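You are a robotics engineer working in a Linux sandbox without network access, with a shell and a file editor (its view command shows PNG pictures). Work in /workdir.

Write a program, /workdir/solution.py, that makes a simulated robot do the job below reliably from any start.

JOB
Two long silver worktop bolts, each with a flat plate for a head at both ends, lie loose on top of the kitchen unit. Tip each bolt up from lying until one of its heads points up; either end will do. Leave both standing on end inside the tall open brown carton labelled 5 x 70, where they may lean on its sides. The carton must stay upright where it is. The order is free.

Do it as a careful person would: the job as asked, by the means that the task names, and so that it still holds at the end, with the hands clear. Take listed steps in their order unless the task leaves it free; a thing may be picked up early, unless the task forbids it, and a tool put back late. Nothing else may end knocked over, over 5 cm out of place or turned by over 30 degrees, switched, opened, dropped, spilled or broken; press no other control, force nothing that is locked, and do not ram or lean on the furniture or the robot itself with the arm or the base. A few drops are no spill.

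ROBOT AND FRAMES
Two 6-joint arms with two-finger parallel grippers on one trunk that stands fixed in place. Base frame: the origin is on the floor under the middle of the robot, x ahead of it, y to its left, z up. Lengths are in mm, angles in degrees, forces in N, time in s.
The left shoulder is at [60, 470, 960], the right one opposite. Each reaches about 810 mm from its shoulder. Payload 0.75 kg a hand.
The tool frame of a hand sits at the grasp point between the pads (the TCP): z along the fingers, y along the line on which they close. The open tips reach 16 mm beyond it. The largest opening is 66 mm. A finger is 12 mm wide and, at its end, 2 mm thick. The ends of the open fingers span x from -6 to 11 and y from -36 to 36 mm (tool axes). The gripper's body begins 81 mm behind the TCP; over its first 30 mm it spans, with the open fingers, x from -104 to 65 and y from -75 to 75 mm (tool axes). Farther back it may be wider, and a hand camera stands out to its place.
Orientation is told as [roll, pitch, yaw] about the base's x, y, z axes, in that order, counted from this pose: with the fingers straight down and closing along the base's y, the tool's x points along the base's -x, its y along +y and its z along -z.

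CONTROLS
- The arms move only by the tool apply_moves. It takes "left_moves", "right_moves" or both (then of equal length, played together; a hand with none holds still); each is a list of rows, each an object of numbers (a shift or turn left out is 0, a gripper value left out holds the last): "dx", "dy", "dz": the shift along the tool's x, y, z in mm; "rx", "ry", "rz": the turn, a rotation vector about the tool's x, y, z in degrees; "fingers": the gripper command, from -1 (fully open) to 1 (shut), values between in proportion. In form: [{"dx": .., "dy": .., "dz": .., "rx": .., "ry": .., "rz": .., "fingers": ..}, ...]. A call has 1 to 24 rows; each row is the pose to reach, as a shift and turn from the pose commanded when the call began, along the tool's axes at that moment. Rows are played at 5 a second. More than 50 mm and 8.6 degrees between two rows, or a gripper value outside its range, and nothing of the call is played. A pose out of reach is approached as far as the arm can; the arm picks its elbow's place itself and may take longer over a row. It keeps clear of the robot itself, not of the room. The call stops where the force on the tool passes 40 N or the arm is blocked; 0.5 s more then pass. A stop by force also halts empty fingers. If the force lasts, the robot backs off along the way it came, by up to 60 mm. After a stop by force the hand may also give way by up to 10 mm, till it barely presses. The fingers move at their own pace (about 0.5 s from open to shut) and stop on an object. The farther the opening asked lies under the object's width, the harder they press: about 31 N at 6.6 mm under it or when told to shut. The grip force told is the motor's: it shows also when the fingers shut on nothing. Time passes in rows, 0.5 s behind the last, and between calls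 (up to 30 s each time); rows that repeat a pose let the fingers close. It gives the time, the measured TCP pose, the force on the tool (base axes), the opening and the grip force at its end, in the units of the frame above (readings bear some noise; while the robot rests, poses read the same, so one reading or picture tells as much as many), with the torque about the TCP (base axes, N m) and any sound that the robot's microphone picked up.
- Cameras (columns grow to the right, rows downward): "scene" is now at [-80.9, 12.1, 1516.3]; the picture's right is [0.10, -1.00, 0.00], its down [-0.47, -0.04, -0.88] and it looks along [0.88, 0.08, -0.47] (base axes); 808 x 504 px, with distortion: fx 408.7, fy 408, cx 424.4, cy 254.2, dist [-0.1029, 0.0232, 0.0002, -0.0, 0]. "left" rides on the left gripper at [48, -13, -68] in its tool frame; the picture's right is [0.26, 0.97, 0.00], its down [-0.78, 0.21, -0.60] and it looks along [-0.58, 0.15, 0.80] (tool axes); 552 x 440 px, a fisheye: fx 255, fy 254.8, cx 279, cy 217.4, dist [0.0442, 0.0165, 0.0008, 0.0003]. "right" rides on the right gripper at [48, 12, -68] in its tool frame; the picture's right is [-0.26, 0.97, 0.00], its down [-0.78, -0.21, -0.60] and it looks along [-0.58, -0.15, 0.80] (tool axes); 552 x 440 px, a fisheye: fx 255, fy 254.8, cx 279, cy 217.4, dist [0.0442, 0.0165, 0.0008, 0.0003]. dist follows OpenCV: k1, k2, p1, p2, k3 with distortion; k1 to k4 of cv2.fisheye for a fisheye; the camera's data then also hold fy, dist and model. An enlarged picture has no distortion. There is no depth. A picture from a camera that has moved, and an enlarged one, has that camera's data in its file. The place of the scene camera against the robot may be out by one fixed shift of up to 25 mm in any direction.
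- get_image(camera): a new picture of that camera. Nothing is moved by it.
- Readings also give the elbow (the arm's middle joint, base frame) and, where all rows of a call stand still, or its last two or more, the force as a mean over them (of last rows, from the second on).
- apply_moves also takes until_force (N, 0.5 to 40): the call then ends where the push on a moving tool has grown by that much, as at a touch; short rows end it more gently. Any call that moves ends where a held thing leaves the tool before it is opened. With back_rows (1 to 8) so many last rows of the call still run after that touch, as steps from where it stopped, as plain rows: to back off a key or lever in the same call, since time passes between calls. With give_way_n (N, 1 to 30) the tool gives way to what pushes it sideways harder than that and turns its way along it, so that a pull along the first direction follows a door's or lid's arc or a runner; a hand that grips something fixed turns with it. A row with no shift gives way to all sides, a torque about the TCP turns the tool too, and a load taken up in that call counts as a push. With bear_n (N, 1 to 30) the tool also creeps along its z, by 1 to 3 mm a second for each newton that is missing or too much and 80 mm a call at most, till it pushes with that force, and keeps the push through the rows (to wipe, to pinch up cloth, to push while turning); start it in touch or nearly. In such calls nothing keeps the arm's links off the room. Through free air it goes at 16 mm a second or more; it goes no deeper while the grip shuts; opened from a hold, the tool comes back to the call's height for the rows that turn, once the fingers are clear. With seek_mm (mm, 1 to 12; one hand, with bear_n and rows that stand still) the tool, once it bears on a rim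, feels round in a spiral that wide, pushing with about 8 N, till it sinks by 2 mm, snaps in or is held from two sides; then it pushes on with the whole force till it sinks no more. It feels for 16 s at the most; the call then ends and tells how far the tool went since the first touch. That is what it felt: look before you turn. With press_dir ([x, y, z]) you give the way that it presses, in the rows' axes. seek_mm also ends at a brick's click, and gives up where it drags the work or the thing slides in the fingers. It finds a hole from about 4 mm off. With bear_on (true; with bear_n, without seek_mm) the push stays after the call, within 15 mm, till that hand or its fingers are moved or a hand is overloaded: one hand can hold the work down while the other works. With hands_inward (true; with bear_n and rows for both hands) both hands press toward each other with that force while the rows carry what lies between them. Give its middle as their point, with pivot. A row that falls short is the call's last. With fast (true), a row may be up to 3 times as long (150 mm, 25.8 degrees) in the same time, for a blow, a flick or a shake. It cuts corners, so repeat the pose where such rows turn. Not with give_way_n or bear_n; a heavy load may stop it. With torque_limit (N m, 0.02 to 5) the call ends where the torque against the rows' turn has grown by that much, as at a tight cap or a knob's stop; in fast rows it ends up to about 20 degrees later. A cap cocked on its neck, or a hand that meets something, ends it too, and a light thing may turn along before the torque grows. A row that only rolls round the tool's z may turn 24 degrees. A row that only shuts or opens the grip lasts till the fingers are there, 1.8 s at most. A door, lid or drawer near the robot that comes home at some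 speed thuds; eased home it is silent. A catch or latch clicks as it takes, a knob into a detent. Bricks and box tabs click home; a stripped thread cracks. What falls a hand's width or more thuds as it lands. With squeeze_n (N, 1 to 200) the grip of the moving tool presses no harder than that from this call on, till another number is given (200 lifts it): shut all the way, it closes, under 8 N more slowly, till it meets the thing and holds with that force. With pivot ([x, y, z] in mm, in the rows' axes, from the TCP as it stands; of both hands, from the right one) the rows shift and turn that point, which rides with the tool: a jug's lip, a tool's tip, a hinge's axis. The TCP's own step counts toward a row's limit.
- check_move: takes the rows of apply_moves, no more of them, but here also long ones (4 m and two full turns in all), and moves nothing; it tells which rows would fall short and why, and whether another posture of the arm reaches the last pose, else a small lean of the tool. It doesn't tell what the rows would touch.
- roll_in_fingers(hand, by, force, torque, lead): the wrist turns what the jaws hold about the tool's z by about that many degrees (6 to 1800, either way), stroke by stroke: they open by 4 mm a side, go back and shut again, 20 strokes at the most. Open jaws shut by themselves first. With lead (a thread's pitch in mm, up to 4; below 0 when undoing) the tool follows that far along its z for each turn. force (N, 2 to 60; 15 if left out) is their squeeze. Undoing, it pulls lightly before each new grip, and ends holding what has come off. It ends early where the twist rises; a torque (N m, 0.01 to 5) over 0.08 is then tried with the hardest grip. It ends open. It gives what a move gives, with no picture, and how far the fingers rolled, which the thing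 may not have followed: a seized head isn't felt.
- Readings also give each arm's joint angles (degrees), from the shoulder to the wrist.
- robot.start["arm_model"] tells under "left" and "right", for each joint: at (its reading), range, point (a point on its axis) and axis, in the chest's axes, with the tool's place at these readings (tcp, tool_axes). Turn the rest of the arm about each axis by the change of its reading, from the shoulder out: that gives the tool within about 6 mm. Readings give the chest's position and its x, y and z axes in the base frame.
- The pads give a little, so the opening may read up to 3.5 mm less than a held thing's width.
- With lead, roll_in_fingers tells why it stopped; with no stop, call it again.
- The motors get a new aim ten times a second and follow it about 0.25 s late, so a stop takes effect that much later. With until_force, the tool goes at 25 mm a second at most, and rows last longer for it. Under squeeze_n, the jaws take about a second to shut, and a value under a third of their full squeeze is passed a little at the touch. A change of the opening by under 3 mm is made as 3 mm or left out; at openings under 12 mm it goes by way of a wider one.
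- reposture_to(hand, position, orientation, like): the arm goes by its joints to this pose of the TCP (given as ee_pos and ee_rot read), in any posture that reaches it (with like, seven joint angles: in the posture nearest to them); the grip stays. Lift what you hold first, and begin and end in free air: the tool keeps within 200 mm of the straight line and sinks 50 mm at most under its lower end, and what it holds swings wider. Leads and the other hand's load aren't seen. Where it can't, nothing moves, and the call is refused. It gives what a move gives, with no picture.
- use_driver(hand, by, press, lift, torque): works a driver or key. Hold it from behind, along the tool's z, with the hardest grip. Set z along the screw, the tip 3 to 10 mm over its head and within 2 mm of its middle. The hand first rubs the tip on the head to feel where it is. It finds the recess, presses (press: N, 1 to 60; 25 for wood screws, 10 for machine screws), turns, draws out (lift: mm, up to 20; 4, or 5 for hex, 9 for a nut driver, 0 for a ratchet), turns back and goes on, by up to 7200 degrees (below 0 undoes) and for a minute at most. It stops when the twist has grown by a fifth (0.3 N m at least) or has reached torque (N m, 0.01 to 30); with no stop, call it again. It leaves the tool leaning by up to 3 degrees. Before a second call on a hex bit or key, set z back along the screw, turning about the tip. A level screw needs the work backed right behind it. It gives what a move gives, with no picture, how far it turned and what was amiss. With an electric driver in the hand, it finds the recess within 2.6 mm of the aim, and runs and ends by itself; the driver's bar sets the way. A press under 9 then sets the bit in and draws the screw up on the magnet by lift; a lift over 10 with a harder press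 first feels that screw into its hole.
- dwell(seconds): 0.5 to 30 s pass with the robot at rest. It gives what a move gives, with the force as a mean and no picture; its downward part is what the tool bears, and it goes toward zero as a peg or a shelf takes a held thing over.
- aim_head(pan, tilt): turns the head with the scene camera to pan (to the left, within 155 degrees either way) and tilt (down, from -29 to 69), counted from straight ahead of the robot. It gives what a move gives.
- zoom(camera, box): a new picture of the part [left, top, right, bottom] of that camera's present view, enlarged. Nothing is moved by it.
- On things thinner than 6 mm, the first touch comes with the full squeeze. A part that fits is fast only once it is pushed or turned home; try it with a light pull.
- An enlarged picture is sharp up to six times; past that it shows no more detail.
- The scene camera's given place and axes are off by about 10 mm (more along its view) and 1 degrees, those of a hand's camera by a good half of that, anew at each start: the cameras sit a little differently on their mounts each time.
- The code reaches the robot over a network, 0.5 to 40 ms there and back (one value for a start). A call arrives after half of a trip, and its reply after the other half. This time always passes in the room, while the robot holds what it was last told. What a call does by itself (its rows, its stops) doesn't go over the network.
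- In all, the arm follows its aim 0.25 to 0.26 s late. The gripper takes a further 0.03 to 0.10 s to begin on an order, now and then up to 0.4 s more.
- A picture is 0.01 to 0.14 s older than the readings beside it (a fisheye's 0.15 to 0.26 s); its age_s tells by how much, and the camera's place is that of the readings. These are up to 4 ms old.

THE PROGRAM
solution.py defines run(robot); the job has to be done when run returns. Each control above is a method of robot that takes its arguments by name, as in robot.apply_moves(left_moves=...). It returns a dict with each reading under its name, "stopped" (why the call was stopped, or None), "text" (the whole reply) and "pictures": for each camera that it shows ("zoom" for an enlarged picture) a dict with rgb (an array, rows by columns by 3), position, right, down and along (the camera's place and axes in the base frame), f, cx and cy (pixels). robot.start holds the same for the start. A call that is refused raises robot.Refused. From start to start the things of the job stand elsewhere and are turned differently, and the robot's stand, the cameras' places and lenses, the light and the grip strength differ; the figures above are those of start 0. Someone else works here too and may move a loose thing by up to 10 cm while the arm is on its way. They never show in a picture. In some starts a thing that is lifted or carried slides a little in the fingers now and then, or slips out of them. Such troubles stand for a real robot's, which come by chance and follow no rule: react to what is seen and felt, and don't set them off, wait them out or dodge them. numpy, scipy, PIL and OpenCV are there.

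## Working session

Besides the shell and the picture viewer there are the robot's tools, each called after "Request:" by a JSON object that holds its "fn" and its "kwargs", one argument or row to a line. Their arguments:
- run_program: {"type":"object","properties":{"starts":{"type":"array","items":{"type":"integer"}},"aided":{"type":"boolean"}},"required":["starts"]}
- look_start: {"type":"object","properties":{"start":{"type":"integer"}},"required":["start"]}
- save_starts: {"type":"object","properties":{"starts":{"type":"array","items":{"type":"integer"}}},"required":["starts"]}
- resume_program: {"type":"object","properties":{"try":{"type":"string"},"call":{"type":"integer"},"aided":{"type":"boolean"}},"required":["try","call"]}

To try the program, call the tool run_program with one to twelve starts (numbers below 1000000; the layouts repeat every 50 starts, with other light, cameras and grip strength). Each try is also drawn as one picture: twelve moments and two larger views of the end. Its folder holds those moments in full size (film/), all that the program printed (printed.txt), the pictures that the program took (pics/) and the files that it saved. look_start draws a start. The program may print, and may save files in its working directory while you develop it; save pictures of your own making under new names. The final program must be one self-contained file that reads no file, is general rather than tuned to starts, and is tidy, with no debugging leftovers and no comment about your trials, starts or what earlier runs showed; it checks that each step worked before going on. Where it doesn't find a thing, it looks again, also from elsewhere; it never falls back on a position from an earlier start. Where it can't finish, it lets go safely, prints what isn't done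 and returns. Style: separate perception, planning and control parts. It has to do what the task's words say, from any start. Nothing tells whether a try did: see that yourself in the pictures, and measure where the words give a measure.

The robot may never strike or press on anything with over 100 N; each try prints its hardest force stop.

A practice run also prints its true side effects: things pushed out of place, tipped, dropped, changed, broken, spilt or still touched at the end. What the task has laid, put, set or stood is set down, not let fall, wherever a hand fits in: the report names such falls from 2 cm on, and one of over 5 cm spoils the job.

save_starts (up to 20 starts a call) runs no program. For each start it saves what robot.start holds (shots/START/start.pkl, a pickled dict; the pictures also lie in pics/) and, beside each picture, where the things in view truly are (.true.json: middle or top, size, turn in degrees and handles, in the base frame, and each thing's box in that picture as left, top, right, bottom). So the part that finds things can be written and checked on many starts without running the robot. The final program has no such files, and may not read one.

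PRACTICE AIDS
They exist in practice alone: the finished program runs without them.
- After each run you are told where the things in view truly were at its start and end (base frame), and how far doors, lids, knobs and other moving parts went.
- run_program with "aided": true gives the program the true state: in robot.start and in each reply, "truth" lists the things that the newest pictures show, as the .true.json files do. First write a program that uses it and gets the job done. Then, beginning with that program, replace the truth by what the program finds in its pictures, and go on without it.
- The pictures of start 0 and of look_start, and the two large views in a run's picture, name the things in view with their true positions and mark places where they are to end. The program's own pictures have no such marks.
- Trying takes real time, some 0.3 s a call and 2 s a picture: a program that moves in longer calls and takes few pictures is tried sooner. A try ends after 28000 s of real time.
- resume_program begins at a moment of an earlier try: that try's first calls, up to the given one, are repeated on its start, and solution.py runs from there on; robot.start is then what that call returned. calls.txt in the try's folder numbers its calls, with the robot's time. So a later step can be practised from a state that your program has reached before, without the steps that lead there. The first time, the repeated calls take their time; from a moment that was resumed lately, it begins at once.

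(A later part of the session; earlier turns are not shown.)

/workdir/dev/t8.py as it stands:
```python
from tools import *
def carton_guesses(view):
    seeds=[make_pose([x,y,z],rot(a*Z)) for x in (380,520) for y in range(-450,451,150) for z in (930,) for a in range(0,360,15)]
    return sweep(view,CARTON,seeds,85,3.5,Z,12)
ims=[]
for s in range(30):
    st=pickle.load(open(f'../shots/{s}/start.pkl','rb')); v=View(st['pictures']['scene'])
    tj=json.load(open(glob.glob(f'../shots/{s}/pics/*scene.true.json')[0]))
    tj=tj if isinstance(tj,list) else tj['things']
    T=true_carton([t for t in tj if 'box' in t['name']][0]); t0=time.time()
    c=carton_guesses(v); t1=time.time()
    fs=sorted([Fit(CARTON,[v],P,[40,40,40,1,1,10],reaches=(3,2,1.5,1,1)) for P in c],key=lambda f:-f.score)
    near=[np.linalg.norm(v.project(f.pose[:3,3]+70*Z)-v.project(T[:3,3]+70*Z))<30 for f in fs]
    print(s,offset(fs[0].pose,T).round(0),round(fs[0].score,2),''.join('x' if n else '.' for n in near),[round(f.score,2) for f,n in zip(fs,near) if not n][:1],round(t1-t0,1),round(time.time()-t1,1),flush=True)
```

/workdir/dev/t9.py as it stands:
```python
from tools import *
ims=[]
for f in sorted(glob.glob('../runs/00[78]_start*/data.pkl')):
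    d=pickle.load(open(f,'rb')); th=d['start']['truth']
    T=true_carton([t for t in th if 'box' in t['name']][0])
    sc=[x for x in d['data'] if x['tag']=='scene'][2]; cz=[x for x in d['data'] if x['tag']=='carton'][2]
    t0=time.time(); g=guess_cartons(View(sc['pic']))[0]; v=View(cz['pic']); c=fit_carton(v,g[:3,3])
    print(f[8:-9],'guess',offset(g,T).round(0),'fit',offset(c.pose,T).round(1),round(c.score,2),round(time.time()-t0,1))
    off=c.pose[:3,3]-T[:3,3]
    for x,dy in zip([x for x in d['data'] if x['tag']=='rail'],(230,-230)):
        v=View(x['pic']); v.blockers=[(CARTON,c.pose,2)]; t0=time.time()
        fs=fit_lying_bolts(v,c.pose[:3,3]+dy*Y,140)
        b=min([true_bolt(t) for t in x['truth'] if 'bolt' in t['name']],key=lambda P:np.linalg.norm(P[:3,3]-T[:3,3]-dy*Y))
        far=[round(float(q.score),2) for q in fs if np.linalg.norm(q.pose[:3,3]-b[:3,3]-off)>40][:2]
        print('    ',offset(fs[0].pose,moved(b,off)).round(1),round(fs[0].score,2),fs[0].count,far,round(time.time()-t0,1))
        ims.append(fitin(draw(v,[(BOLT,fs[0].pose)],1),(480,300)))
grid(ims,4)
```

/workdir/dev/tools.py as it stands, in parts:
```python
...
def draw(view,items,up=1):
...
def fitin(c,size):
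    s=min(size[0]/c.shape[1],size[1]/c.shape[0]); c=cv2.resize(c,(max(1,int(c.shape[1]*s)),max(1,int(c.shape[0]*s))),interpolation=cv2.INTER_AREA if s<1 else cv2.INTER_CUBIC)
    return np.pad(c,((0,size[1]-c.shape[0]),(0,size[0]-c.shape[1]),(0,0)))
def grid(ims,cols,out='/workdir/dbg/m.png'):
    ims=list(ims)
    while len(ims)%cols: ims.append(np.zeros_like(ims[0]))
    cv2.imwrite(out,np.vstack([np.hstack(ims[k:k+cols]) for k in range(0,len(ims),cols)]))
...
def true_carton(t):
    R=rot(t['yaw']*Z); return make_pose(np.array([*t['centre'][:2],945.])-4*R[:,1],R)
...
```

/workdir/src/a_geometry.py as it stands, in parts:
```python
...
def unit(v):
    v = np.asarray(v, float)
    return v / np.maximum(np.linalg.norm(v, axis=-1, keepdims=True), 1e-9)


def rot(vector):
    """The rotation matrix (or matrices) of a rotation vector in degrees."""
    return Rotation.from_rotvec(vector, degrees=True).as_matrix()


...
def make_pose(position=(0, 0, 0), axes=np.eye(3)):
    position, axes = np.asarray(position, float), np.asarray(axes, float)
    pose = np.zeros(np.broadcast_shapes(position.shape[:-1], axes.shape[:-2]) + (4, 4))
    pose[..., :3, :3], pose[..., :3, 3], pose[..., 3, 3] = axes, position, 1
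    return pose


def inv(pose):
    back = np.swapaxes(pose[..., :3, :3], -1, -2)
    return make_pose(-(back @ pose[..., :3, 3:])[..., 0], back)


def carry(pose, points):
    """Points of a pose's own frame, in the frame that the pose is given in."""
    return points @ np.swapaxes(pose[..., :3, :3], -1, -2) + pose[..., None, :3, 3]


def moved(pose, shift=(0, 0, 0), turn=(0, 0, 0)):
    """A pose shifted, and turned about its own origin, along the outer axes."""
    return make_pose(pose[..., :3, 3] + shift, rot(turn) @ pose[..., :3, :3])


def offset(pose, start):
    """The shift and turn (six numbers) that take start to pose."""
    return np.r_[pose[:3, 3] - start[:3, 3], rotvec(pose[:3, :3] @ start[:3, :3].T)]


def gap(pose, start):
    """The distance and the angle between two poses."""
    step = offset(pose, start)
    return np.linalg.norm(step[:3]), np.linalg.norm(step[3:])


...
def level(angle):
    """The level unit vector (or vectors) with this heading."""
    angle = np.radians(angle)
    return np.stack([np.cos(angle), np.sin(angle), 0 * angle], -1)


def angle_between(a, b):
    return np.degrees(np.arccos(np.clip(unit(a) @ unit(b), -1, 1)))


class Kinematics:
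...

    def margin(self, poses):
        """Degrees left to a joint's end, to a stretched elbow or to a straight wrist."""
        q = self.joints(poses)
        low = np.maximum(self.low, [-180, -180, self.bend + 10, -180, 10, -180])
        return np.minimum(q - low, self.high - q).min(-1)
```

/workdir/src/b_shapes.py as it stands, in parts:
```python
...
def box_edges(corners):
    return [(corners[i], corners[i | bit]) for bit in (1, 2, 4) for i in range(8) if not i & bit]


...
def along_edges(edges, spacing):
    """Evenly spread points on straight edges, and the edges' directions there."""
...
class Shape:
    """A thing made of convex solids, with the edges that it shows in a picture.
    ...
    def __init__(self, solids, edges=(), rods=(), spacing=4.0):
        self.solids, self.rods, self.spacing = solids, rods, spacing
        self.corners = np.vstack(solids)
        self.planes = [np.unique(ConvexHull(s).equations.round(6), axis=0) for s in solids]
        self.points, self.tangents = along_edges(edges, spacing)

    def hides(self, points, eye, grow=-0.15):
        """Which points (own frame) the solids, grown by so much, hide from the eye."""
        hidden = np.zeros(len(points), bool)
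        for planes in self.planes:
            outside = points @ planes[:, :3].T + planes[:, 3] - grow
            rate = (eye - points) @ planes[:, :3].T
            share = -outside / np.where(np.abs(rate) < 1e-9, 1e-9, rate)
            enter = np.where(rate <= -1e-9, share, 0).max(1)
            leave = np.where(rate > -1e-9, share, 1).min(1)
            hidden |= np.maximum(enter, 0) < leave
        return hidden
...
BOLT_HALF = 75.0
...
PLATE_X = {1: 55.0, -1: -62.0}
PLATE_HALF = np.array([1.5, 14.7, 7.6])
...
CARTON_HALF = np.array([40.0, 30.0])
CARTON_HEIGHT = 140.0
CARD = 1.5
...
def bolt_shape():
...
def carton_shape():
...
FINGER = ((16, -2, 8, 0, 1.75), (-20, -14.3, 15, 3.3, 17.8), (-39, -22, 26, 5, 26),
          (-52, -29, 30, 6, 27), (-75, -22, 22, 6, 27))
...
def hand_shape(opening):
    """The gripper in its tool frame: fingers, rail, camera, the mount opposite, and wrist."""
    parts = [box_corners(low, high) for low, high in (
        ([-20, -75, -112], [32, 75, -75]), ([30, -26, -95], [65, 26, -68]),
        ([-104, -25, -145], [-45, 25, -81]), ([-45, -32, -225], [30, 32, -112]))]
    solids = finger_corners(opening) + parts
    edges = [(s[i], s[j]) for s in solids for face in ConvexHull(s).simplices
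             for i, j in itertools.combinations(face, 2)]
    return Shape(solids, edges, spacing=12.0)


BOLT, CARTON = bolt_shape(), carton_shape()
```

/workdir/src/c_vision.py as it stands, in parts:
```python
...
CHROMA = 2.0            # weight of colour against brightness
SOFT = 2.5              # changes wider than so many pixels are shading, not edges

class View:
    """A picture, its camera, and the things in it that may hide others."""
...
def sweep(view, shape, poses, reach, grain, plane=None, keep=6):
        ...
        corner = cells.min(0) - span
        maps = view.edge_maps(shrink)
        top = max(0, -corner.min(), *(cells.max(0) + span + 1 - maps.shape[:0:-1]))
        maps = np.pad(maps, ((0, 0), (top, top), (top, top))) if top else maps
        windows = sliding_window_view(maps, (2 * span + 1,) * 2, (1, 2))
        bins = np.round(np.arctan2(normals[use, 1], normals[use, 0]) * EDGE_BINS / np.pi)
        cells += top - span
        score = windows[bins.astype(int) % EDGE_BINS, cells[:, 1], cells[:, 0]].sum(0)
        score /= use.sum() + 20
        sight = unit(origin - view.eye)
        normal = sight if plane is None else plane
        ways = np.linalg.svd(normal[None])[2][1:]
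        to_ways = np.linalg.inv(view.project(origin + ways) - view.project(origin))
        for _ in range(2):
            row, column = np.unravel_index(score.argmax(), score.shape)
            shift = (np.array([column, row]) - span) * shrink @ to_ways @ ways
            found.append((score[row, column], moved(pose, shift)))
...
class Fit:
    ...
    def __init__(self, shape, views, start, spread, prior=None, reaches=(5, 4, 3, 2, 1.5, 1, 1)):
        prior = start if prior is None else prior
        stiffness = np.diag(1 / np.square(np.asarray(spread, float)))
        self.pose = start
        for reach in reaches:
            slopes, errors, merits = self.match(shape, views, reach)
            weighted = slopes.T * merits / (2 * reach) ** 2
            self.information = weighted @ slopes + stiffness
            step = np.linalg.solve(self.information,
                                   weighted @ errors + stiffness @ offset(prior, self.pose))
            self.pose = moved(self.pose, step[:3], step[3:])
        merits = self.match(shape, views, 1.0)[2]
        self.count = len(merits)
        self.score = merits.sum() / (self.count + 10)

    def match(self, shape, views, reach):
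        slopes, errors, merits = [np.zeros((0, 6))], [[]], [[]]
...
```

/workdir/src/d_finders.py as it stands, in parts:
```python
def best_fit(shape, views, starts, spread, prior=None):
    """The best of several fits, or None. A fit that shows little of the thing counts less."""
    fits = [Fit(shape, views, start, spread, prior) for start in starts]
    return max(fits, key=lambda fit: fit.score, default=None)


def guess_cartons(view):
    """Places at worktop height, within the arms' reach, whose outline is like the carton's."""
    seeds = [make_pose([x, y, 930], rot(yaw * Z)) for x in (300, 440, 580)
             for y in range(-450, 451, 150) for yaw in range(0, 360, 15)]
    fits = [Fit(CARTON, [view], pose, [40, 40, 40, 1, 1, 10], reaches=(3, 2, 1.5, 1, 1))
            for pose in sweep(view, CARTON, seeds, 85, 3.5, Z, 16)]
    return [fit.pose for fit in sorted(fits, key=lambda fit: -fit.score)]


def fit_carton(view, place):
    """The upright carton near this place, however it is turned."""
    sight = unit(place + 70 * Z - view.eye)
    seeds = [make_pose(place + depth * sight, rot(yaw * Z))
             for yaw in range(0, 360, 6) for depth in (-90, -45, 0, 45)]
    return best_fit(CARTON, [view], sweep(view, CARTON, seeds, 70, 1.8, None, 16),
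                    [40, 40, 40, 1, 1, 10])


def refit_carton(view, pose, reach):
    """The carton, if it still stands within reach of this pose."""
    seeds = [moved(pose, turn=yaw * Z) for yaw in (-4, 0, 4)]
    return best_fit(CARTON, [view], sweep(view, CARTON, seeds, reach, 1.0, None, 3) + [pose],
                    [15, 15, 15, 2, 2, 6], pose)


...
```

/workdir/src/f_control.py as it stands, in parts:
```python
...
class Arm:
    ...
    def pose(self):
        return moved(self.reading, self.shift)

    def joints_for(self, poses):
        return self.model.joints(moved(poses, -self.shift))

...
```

View /workdir/dbg/m.png

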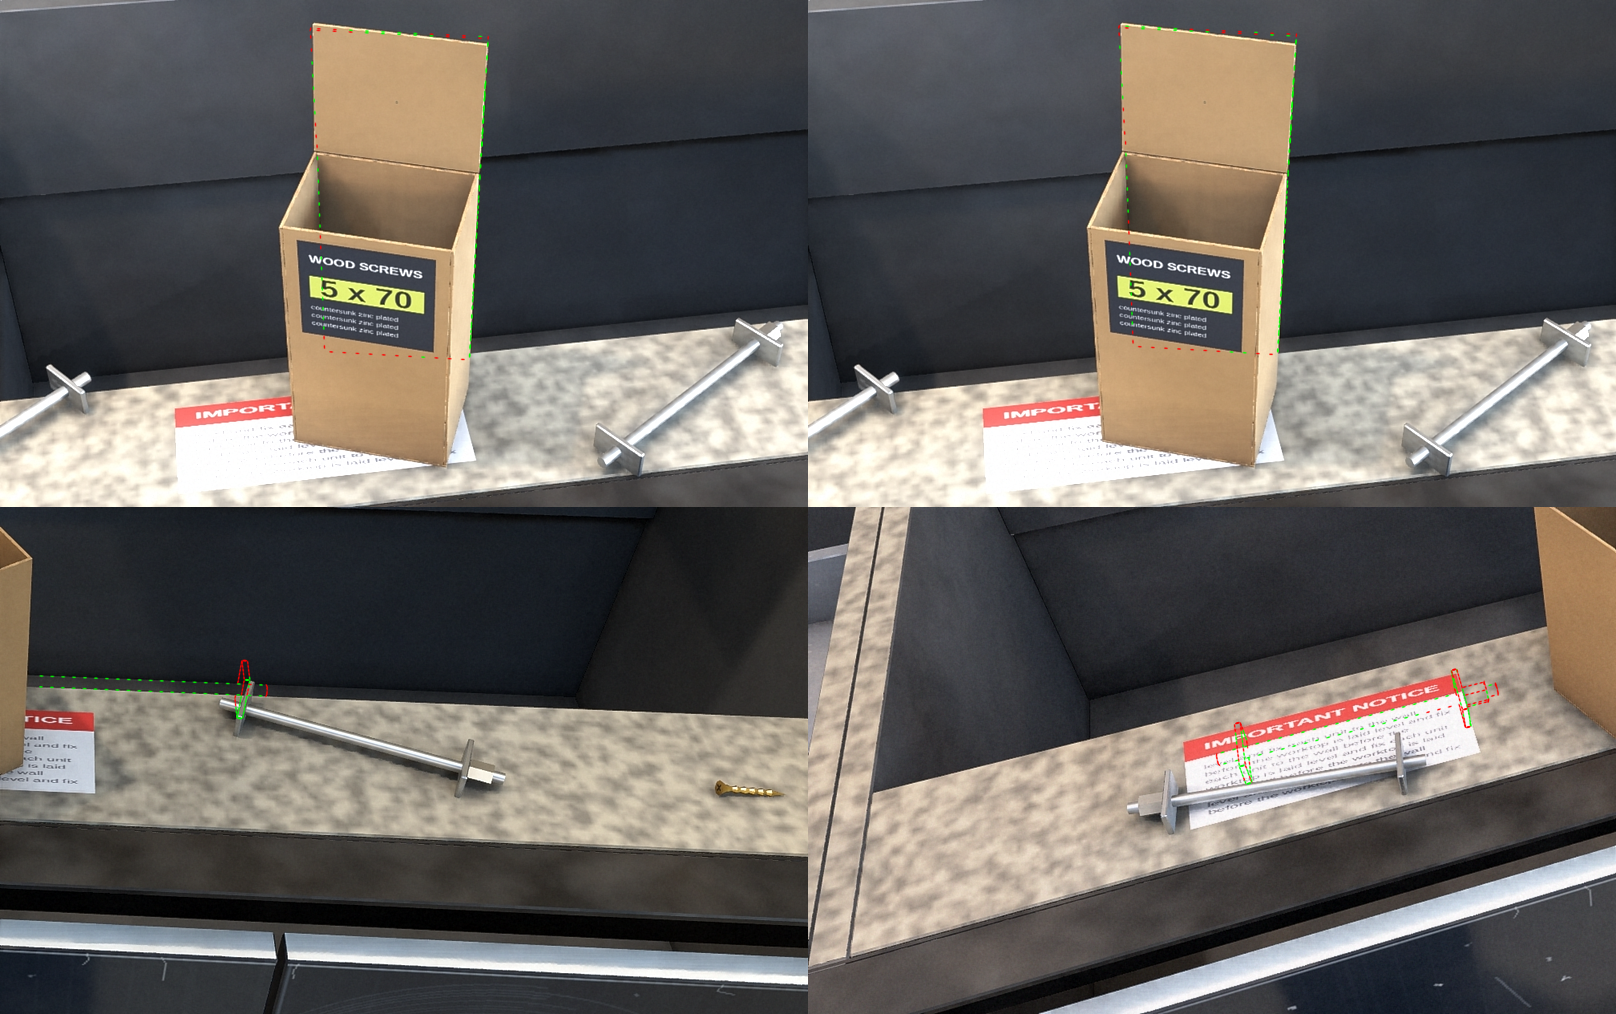

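```bash
cd /workdir; python - <<'EOF'
p='src/c_vision.py'; s=open(p).read()
s=s.replace('''        self.score = merits.sum() / (self.count + 10)
''','''        self.score = merits.sum() / (self.count + 10)
        self.support = (merits - CHANCE).sum()
''')
s=s.replace('''SOFT = 2.5 ''','''CHANCE = 0.3            # the share of an outline that meets edges by mere chance
SOFT = 2.5 ''')
s=s.replace("score /= use.sum() + 20","score /= np.sqrt(use.sum())")
open(p,'w').write(s)
p='src/d_finders.py'; s=open(p).read()
s=s.replace("fit: fit.score","fit: fit.support").replace("-fit.score","-fit.support").replace(" A fit that shows little of the thing counts less.","")
s=s.replace("seeds, 70, 1.8","seeds, 90, 1.8")
open(p,'w').write(s)
EOF
cd dev; sed -i 's/key=lambda f:-f.score/key=lambda f:-f.support/' t8.py; python t8.py | cut -c1-70 | awk '{printf "%s | ", $0} NR%2==0{print ""}'; python t9.py | grep -A2 -E "start(9|12|2) "
```

```text
0 [ 7. -0.  2. -0. -1. -0.] 0.8 xxxxxxx.x... [np.float64(0.3)] 0.4 0.1 | 1 [ 24. -10.  -5.  -0.   0.   1.] 0.77 xx..x....... [np.float64(0.6)]  | 
2 [-10.   8.   7.  -1.   0.   3.] 0.7 xxxxxxxx..x. [np.float64(0.26)]  | 3 [ -5.  -2. -22.  -0.   0.  -0.] 0.74 xx.xxx.x.xxx [np.float64(0.33)] | 
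4 [20. 13. 15.  1. -0. -1.] 0.85 xxx..xx.x..x [np.float64(0.69)] 0.4 0 | 5 [ 2. 12.  3.  0. -0. -0.] 0.72 xx..x.xx.x.x [np.float64(0.66)] 0.5 0 | 
6 [ -3.   8. -22.  -0.   0.   1.] 0.87 xxxxxxxxxxxx [] 0.5 0.1 | 7 [-20. -10.   4.   1.  -0.  -6.] 0.79 xxx.x.....x. [np.float64(0.57)] | 
8 [-15. -27.   3.  -0.  -0.  -1.] 0.8 xxx....x.xx. [np.float64(0.53)]  | 9 [-8. 14.  8.  1.  0. -1.] 0.69 xxx.....xx.. [np.float64(0.71)] 0.5 0 | 
10 [-17. -22.   8.   0.   0.  -1.] 0.79 xxxxx.xx.x.. [np.float64(0.36) | 11 [ -27.    9.   -4.    0.    0. -168.] 0.48 xxxxxxxxxx.. [np.float64 | 
12 [ 9. 16. -8. -0.  0.  2.] 0.63 xx.x....xx.. [np.float64(0.39)] 0.4  | 13 [4. 4. 1. 0. 0. 1.] 0.81 xx..x.x....x [np.float64(0.54)] 0.5 0.1 | 
14 [ -5.   8. -16.  -1.   0.   0.] 0.8 xxxxxxxxxxx. [np.float64(0.29)] | 15 [-23. -27.   3.  -1.   1.   1.] 0.83 xxxx.xxxxxx. [np.float64(0.57) | 
16 [-10.  22.   6.  -0.  -0.  -1.] 0.78 xxxxxxxx..x. [np.float64(0.39) | 17 [ 4. -9.  5.  0.  0.  1.] 0.75 xxxx..xxxx.. [np.float64(0.43)] 0.3  | 
18 [ 10.   3. -17.  -1.  -1.   0.] 0.71 xxx...xxx.x. [np.float64(0.42) | 19 [-10.  -0.  -8.  -1.  -0.   1.] 0.82 xxxx..xxxxxx [np.float64(0.4)] | 
20 [  1. -13. -14.  -1.  -1.  -2.] 0.66 xx...xxx.... [np.float64(0.45) | 21 [21.  7. -4. -0.  0.  1.] 0.79 xx...xx.xxxx [np.float64(0.48)] 0.4  | 
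22 [  3. -17.   2.   0.   0.  -1.] 0.75 xxxxxx.x...x [np.float64(0.41) | 23 [-2. 17. 16. -1. -0. -1.] 0.76 x...xx.xx... [np.float64(0.63)] 0.4  | 
24 [-7. 23. -4.  0.  0.  0.] 0.81 xxxxx.x.x... [np.float64(0.44)] 0.4  | 25 [ -7. -18. -13.  -0.   0.   1.] 0.84 xxxxxxx...x. [np.float64(0.33) | 
26 [-40.   4.   1.   0.   1.   1.] 0.7 xxxxx.xxxxx. [np.float64(0.42)] | 27 [17.  9. -4.  0. -0. -0.] 0.81 xxxxx..x..x. [np.float64(0.35)] 0.4  | 
28 [-20.  24.  14.  -0.   1.   2.] 0.79 xx.x.xxx.... [np.float64(0.79) | 29 [  6. -12.  -1.   0.   0.   0.] 0.76 xxxxx.x.x.x. [np.float64(0.34) | 
008_start12 guess [ 1. 16.  3.  0. -0.  1.] fit [ 2.  15.5 -0.8 -0.  -0.3  0.6] 0.85 1.8
     [-1.7 -0.4  1.1 -0.1 -1.1  0.9] 0.6 181 [0.31, 0.16] 1.1
     [ 0.4 -0.4  1.4  0.6 -0.3  1. ] 0.71 179 [0.52, 0.5] 1.1
--
008_start2 guess [-11.   9.   3.  -1.   1.   1.] fit [-9.6  7.3 -1.1 -1.2  1.2  0.8] 0.85 1.8
     [-0.2  1.2 -2.5 -0.8 -0.7  0.2] 0.73 180 [0.44, 0.43] 1.1
     [ 3.2  0.7  0.2 -1.  -0.6 -0.1] 0.75 180 [0.36, 0.33] 1.0
--
008_start9 guess [  64.   -8.   14.    2.    1. -173.] fit [-16.7  14.5  10.9   0.2  -1.4  -0.8] 0.57 2.0
     [ 3.6  1.7  2.4 -0.6 -0.7 -1.4] 0.66 179 [0.34, 0.32] 1.1
     [ 0.3 -0.5  0.4  0.1 -0.7 -0.9] 0.71 173 [0.29, 0.23] 1.0
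```

```bash
cd /workdir/dev; cat > t9c.py <<'EOF'
from tools import *
ims=[]
d=pickle.load(open('../runs/008_start9/data.pkl','rb')); th=d['start']['truth']
T=true_carton([t for t in th if 'box' in t['name']][0])
for cz in [x for x in d['data'] if x['tag']=='carton'][1:]:
    v=View(cz['pic'])
    c=fit_carton(v,T[:3,3]+[64,-8,14]); print(offset(c.pose,T),c.score); ims.append(fitin(draw(v,[(CARTON,c.pose)]),(808,507)))
    c=refit_carton(v,c.pose,15); print(offset(c.pose,T),c.score)
    c=fit_carton(v,c.pose[:3,3]); print(offset(c.pose,T),c.score); ims.append(fitin(draw(v,[(CARTON,c.pose)]),(808,507)))
grid(ims,2)
EOF
python t9c.py
```

```text
[-23.14  19.93  21.96   0.36   0.11  -2.11] 0.5275807770820634
[-14.49  18.26  16.54   0.17  -0.62  -0.89] 0.8710446178659169
[-14.45  18.25  16.49   0.17  -0.61  -0.89] 0.8714959878646018
[-18.81  14.79  15.31   0.39  -0.21  -0.85] 0.8559050175325204
[-17.6   14.52  14.97   0.31  -0.51  -0.88] 0.8822921501219984
[-17.61  14.51  15.01   0.3   -0.52  -0.9 ] 0.8819170786562467
```

```bash
cd /workdir
python - <<'EOF'
p='src/b_shapes.py'; s=open(p).read()
s=s.replace('''        self.points, self.tangents = along_edges(edges, spacing)

''','''        self.points, self.tangents = along_edges(edges, spacing)
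        cores = along_edges([(a * X, b * X) for a, b, _ in rods], spacing)[0]
        self.wire = np.unique(np.vstack([self.points, cores]).round(1), axis=0)

    def distance(self, points):
        """About how far points (own frame) lie outside the solids."""
        flat = points.reshape(-1, 3).T.astype(np.float32)
        each = [(planes[:, :3] @ flat + planes[:, 3:]).max(0)
                for planes in map(np.float32, self.planes)]
        return np.min(each, 0).reshape(points.shape[:-1])

''')
s=s.replace('''    edges = [(s[i], s[j]) for s in solids for face in ConvexHull(s).simplices
             for i, j in itertools.combinations(face, 2)]
    return Shape(solids, edges, spacing=12.0)


BOLT, CARTON = bolt_shape(), carton_shape()''','''    return Shape(solids, [edge for part in parts for edge in box_edges(part)], spacing=30.0)


FULL_OPENING = 66.0
GRIP_OPENING = 22.0     # passes over a stub and meets the face of its plate
BOLT, CARTON = bolt_shape(), carton_shape()
HAND, OPEN_HAND = hand_shape(GRIP_OPENING), hand_shape(FULL_OPENING)''')
open(p,'w').write(s)

p='src/a_geometry.py'; s=open(p).read()
s=s.replace('''    def margin(self, poses):
        """Degrees left to a joint's end, to a stretched elbow or to a straight wrist."""
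        q = self.joints(poses)
        low = np.maximum(self.low, [-180, -180, self.bend + 10, -180, 10, -180])
        return np.minimum(q - low, self.high - q).min(-1)
''','''    def margin(self, q):
        """Degrees left to a joint's end, to a straight wrist or (2 mm each) to full stretch."""
        low = np.maximum(self.low, [-180, -180, -180, -180, 8, -180])
        stretch = (self.upper + self.fore) * (1 - np.cos(np.radians(q[..., 2] - self.bend) / 2))
        return np.minimum(np.minimum(q - low, self.high - q).min(-1), stretch / 2 - 1)
''')
open(p,'w').write(s)

p='src/c_vision.py'; s=open(p).read()
s=s.replace('''        self.support = (merits - CHANCE).sum()
''','''        strain = offset(prior, self.pose)
        self.support = (merits - CHANCE).sum() - strain @ stiffness @ strain / 2
''')
s=s.replace('''            self.information = weighted @ slopes + stiffness
            step = np.linalg.solve(self.information,
''','''            step = np.linalg.solve(weighted @ slopes + stiffness,
''')
open(p,'w').write(s)
EOF
cat > src/e_planning.py <<'EOF'


# ======================================================================================
# Planning
# ======================================================================================

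Pick = namedtuple("Pick", "worth arm bolt end grip")
Placing = namedtuple("Placing", "worth beside above inside down away bolt")
Handover = namedtuple("Handover", "worth bolt grip")

BEST_LEAN = 25.0        # of a hand that takes a stub, outward along the bolt
TIP_HEIGHT = 3.0        # of the fingertips' corner over the surface that a stub lies on
FOREARM_RADIUS = 45.0
ROUTE_ROOM = 35.0


def stub_grip(end, lean=BEST_LEAN, swing=0.0, roll=0.0):
    """The hand's pose in the bolt's frame for a pinch on the stub beyond one plate.

    The hand leans outward with its camera toward the rod, and its fingertips meet the plate.
    Held so, a bolt can be stood in the carton with the fingers still above the rim.
    """
    outward = end * X
    axes = rot(lean * np.cross(Z, outward)) @ np.column_stack([-outward, np.cross(Z, outward), -Z])
    length, low, high = FINGER[0][:3]
    corners = np.array([[low, 0, length], [high, 0, length]]) @ axes.T
    position = ((abs(PLATE_X[end]) + PLATE_HALF[0] - corners[1] @ outward) * outward
                + (TIP_HEIGHT - PLATE_HALF[2] - corners[0, 2]) * Z)
    pinch = make_pose((abs(PLATE_X[end]) + 6) * outward)
    turn = make_pose(axes=rot(roll * X) @ rot(swing * Z))
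    return pinch @ turn @ inv(pinch) @ make_pose(position, axes)


def way_in(bolt, end, grip):
    """The hand's poses on its way to a grip: three to look from, and the grip itself."""
    hand = bolt @ grip
    outward = end * bolt[:3, 0]
    up = unit((hand[:3, 2] @ outward) * outward - hand[:3, 2])
    steps = np.array([[110, -25], [45, 14], [18, 9], [0, 0]])
    return moved(hand, steps @ [up, outward])


def way_up(bolt, end, grip):
    """The hand's poses as it lifts a bolt and draws it back along its rod."""
    return moved(bolt @ grip, np.array([[25, 4], [70, 25]]) @ [Z, end * bolt[:3, 0]])


def clearance(shape, poses, things):
    """How far a shape, at each of its poses, stays from things (pairs of shape and pose)."""
    least = np.full(poses.shape[:-2], 500.0)
    for other, place in things:
        between = inv(place) @ poses
        least = np.minimum(least, other.distance(carry(between, shape.corners)).min(-1))
        least = np.minimum(least, shape.distance(carry(inv(between), other.wire)).min(-1))
    return least


def lowest(shape, poses):
    return carry(poses, shape.corners)[..., 2].min(-1)


def ease(value, least, ample):
    """0 where a value is ample, -1 where it is just enough, and no good at all below that."""
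    share = np.minimum((value - least) / (ample - least), 1)
    return np.where(share < 0, -np.inf, -(1 - share) ** 2)


def reach_ease(arm, paths, least):
    """How easily an arm follows each path (poses along the last axis) without a flip."""
    joints = arm.joints_for(paths)
    smooth = np.abs(np.diff(joints, axis=-2)).max((-1, -2)) < 70
    return ease(np.where(smooth, arm.model.margin(joints).min(-1), -1), least, 18)


def hanging_hand(held, end, foot, up, back):
    """Poses of a hand, come from the side back, whose bolt stands on foot and points along up."""
    top = end * held[:3, 0]
    behind = unit(top[2] * top - Z)
    back, up = np.broadcast_arrays(unit(back - (back * up).sum(-1, keepdims=True) * up), up)
    axes = np.stack([back, np.cross(up, back), up], -1) @ [behind, np.cross(top, behind), top]
    return make_pose(foot - axes @ (held[:3, 3] - BOLT_HALF * top), axes)


class Planner:
    """Chooses grips, meeting places and ways, given what is known of the things on the unit."""

    def __init__(self, arms):
        self.arms = arms
        self.carton = None
        self.lying, self.standing = [], []

    @property
    def table(self):
        return self.carton[2, 3]

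    def other(self, arm):
        return next(other for other in self.arms if other is not arm)

    def things(self, but=None):
        bolts = [(BOLT, pose) for pose in self.lying + self.standing if pose is not but]
        return [(CARTON, self.carton)] + bolts

    def next_pick(self, tried):
        """The best way to take up one of the lying bolts, shunning what failed before."""
        picks, onward = [], {}
        for bolt, arm, end in itertools.product(self.lying, self.arms, (1, -1)):
            flat = np.degrees(np.arctan2(-bolt[2, 1], bolt[2, 2]))
            ways = np.array(list(itertools.product((25, 20, 15), (0, -9, 9), (0, -7, 7))))
            grips = np.array([stub_grip(end, lean, swing, flat + roll) for lean, swing, roll in ways])
            paths = np.array([np.vstack([way_in(bolt, end, g), way_up(bolt, end, g)]) for g in grips])
            room = clearance(HAND, paths, self.things(but=bolt))
            worth = (reach_ease(arm, paths, 4) + ease(room.min(-1), 8, 35) + ease(room[:, 0], 20, 50)
                     - np.abs(ways - [BEST_LEAN, 0, 0]) @ [0.03, 0.04, 0.06])
            for index in np.flatnonzero(np.isfinite(worth)):
                key = (arm.side, end, ways[index, 0])
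                if key not in onward:
                    onward[key] = self.onward_worth(arm, inv(stub_grip(end, key[2])), end)
                pick = Pick(0, arm, bolt, end, grips[index])
                again = sum(np.less(gap(bolt @ pick.grip, pose), (15, 4)).all() for pose in tried)
                picks.append(pick._replace(worth=worth[index] + onward[key] - 0.3 * again))
        return max(picks, key=lambda pick: pick.worth, default=None)

    def onward_worth(self, arm, held, end):
        return max(self.placing(arm, held, end).worth, self.worth_by_other(arm, end), -9)

    def worth_by_other(self, arm, end):
        """What it is worth to pass the bolt to the other hand and let that place it."""
        return self.placing(self.other(arm), inv(stub_grip(-end)), -end).worth - 1.0

    def room_in_carton(self, bolts):
        """How far bolts in the carton's mouth stay from its walls and from a standing bolt."""
        corners = carry(inv(self.carton) @ bolts, BOLT.corners)
        walls = (CARTON_HALF - CARD - np.abs(corners[..., :2])).min(-1)
        walls = np.where(corners[..., 2] < CARTON_HEIGHT + 8, walls, 500).min(-1)
        return np.minimum(walls, clearance(BOLT, bolts, [(BOLT, pose) for pose in self.standing]))

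    def placing(self, arm, held, end, least=7.0, side=None):
        """The best way into the carton for a held bolt, from any side or from near one.

        The bolt goes in where the mouth is freest, leaning toward the hand if the reach needs
        it, and is set down tipped a little toward a corner, where it then comes to rest.
        """
        axes, origin = self.carton[:3, :3], self.carton[:3, 3]
        sides = np.arange(0, 360, 10.0) if side is None else side + np.arange(-20, 21, 10.0)
        spots = np.array(list(itertools.product(range(-21, 22, 7), range(-14, 15, 7), [110])))
        corners = np.array(list(itertools.product((-1, 1), (-1, 1), [0])))
        best = Placing(-np.inf, *[None] * 6)
        for back in level(sides):
            def hand(foot, up):
                return hanging_hand(held, end, origin + foot @ axes.T, unit(up @ axes.T), back)

            if reach_ease(arm, hand(np.outer([1, 1], Z), Z), least - 25) == -np.inf:
                continue
            toward = back @ axes
            upright = hand(spots, Z) @ held
            spot = spots[np.argmax(self.room_in_carton(upright) - 0.02 * np.hypot(*spots.T[:2]))]
            half = np.abs(axes.T @ upright[0, :3, :3]) @ PLATE_HALF
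            tops = corners * (np.r_[CARTON_HALF - CARD, 0] - half - 4.5)
            tips = corners * [4, 11, 0] / 135
            for top, tip in zip(tops, tips):
                foot = top - 135 * tip + CARD * Z
                lifts = np.arange(0, 13, 1.5)
                downs = hand(foot + lifts[:, None] * Z, Z + tip)
                free = clearance(HAND, downs, self.things()) > 1.5
                if not free.any():
                    continue
                lift, down = lifts[free.argmax()], downs[free.argmax()]
                slants = np.array([0, 0.15, 0.3, 0.45])[:, None, None]
                up = Z + slants * toward
                entry = spot + 15 * Z + np.array([[37], [8], [-25]]) * up
                shares = np.array([[1 / 3], [2 / 3]])
                deeper = hand(entry[:, 2:] + shares * (foot + lift * Z - entry[:, 2:]),
                              up + shares * (Z + tip - up))
                first = hand(entry, up)
                paths = np.concatenate([moved(first[:, :1], 85 * back), first, deeper, np.tile(
                    [down, moved(down, 45 * back + 30 * Z)], (len(up), 1, 1, 1))], 1)
                worth = (reach_ease(arm, paths, least) - 0.04 * lift - 0.6 * slants.ravel()
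                         - 0.3 * (angle_between(back, -X) < 25))
                if worth.max() <= best.worth:
                    continue
                room = self.room_in_carton(paths[:, 2:7] @ held)
                hand_room = clearance(HAND, paths, self.things())
                flap_room = FLAP.distance(carry(inv(self.carton) @ paths[:, 1:], HAND.corners))
                worth += (ease(room[:, :2].min(1), 1, 10) + 0.5 * ease(room[:, 2:].min(1), -6, 4)
                          + ease(np.delete(hand_room, 6, 1).min(1), 3, 12)
                          + ease(clearance(HAND, paths, [(FLAP, self.carton)]).min(1), 3, 15))
                if worth.max() > best.worth:
                    path = paths[worth.argmax()]
                    best = Placing(worth.max(), path[0], path[1], path[2:4], path[4:7], path[7],
                                   down @ held)
        return best
EOF
```

```text
(no output)
```

```bash
cd /workdir; wc -l src/*.py; tail -30 src/e_planning.py; grep -n "FULL_OPENING\|FLAP" src/*.py
```

```text
  141 src/a_geometry.py
  146 src/b_shapes.py
  205 src/c_vision.py
   48 src/d_finders.py
  191 src/e_planning.py
  102 src/f_control.py
  833 total
                lifts = np.arange(0, 13, 1.5)
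                downs = hand(foot + lifts[:, None] * Z, Z + tip)
                free = clearance(HAND, downs, self.things()) > 1.5
                if not free.any():
                    continue
                lift, down = lifts[free.argmax()], downs[free.argmax()]
                slants = np.array([0, 0.15, 0.3, 0.45])[:, None, None]
                up = Z + slants * toward
                entry = spot + 15 * Z + np.array([[37], [8], [-25]]) * up
                shares = np.array([[1 / 3], [2 / 3]])
                deeper = hand(entry[:, 2:] + shares * (foot + lift * Z - entry[:, 2:]),
                              up + shares * (Z + tip - up))
                first = hand(entry, up)
                paths = np.concatenate([moved(first[:, :1], 85 * back), first, deeper, np.tile(
                    [down, moved(down, 45 * back + 30 * Z)], (len(up), 1, 1, 1))], 1)
                worth = (reach_ease(arm, paths, least) - 0.04 * lift - 0.6 * slants.ravel()
                         - 0.3 * (angle_between(back, -X) < 25))
                if worth.max() <= best.worth:
                    continue
                room = self.room_in_carton(paths[:, 2:7] @ held)
                hand_room = clearance(HAND, paths, self.things())
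                flap_room = FLAP.distance(carry(inv(self.carton) @ paths[:, 1:], HAND.corners))
                worth += (ease(room[:, :2].min(1), 1, 10) + 0.5 * ease(room[:, 2:].min(1), -6, 4)
                          + ease(np.delete(hand_room, 6, 1).min(1), 3, 12)
                          + ease(clearance(HAND, paths, [(FLAP, self.carton)]).min(1), 3, 15))
                if worth.max() > best.worth:
                    path = paths[worth.argmax()]
                    best = Placing(worth.max(), path[0], path[1], path[2:4], path[4:7], path[7],
                                   down @ held)
        return best
src/b_shapes.py:86:FLAP_TOP = np.array([38.0, 205.0])
src/b_shapes.py:104:                     for y, z in ((d + t, h), FLAP_TOP)])
src/b_shapes.py:143:FULL_OPENING = 66.0
src/b_shapes.py:146:HAND, OPEN_HAND = hand_shape(GRIP_OPENING), hand_shape(FULL_OPENING)
src/e_planning.py:183:                flap_room = FLAP.distance(carry(inv(self.carton) @ paths[:, 1:], HAND.corners))
src/e_planning.py:186:                          + ease(clearance(HAND, paths, [(FLAP, self.carton)]).min(1), 3, 15))
src/f_control.py:8:FULL_OPENING = 66.0
src/f_control.py:101:        self.fingers = 1 - 2 * opening / FULL_OPENING
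```

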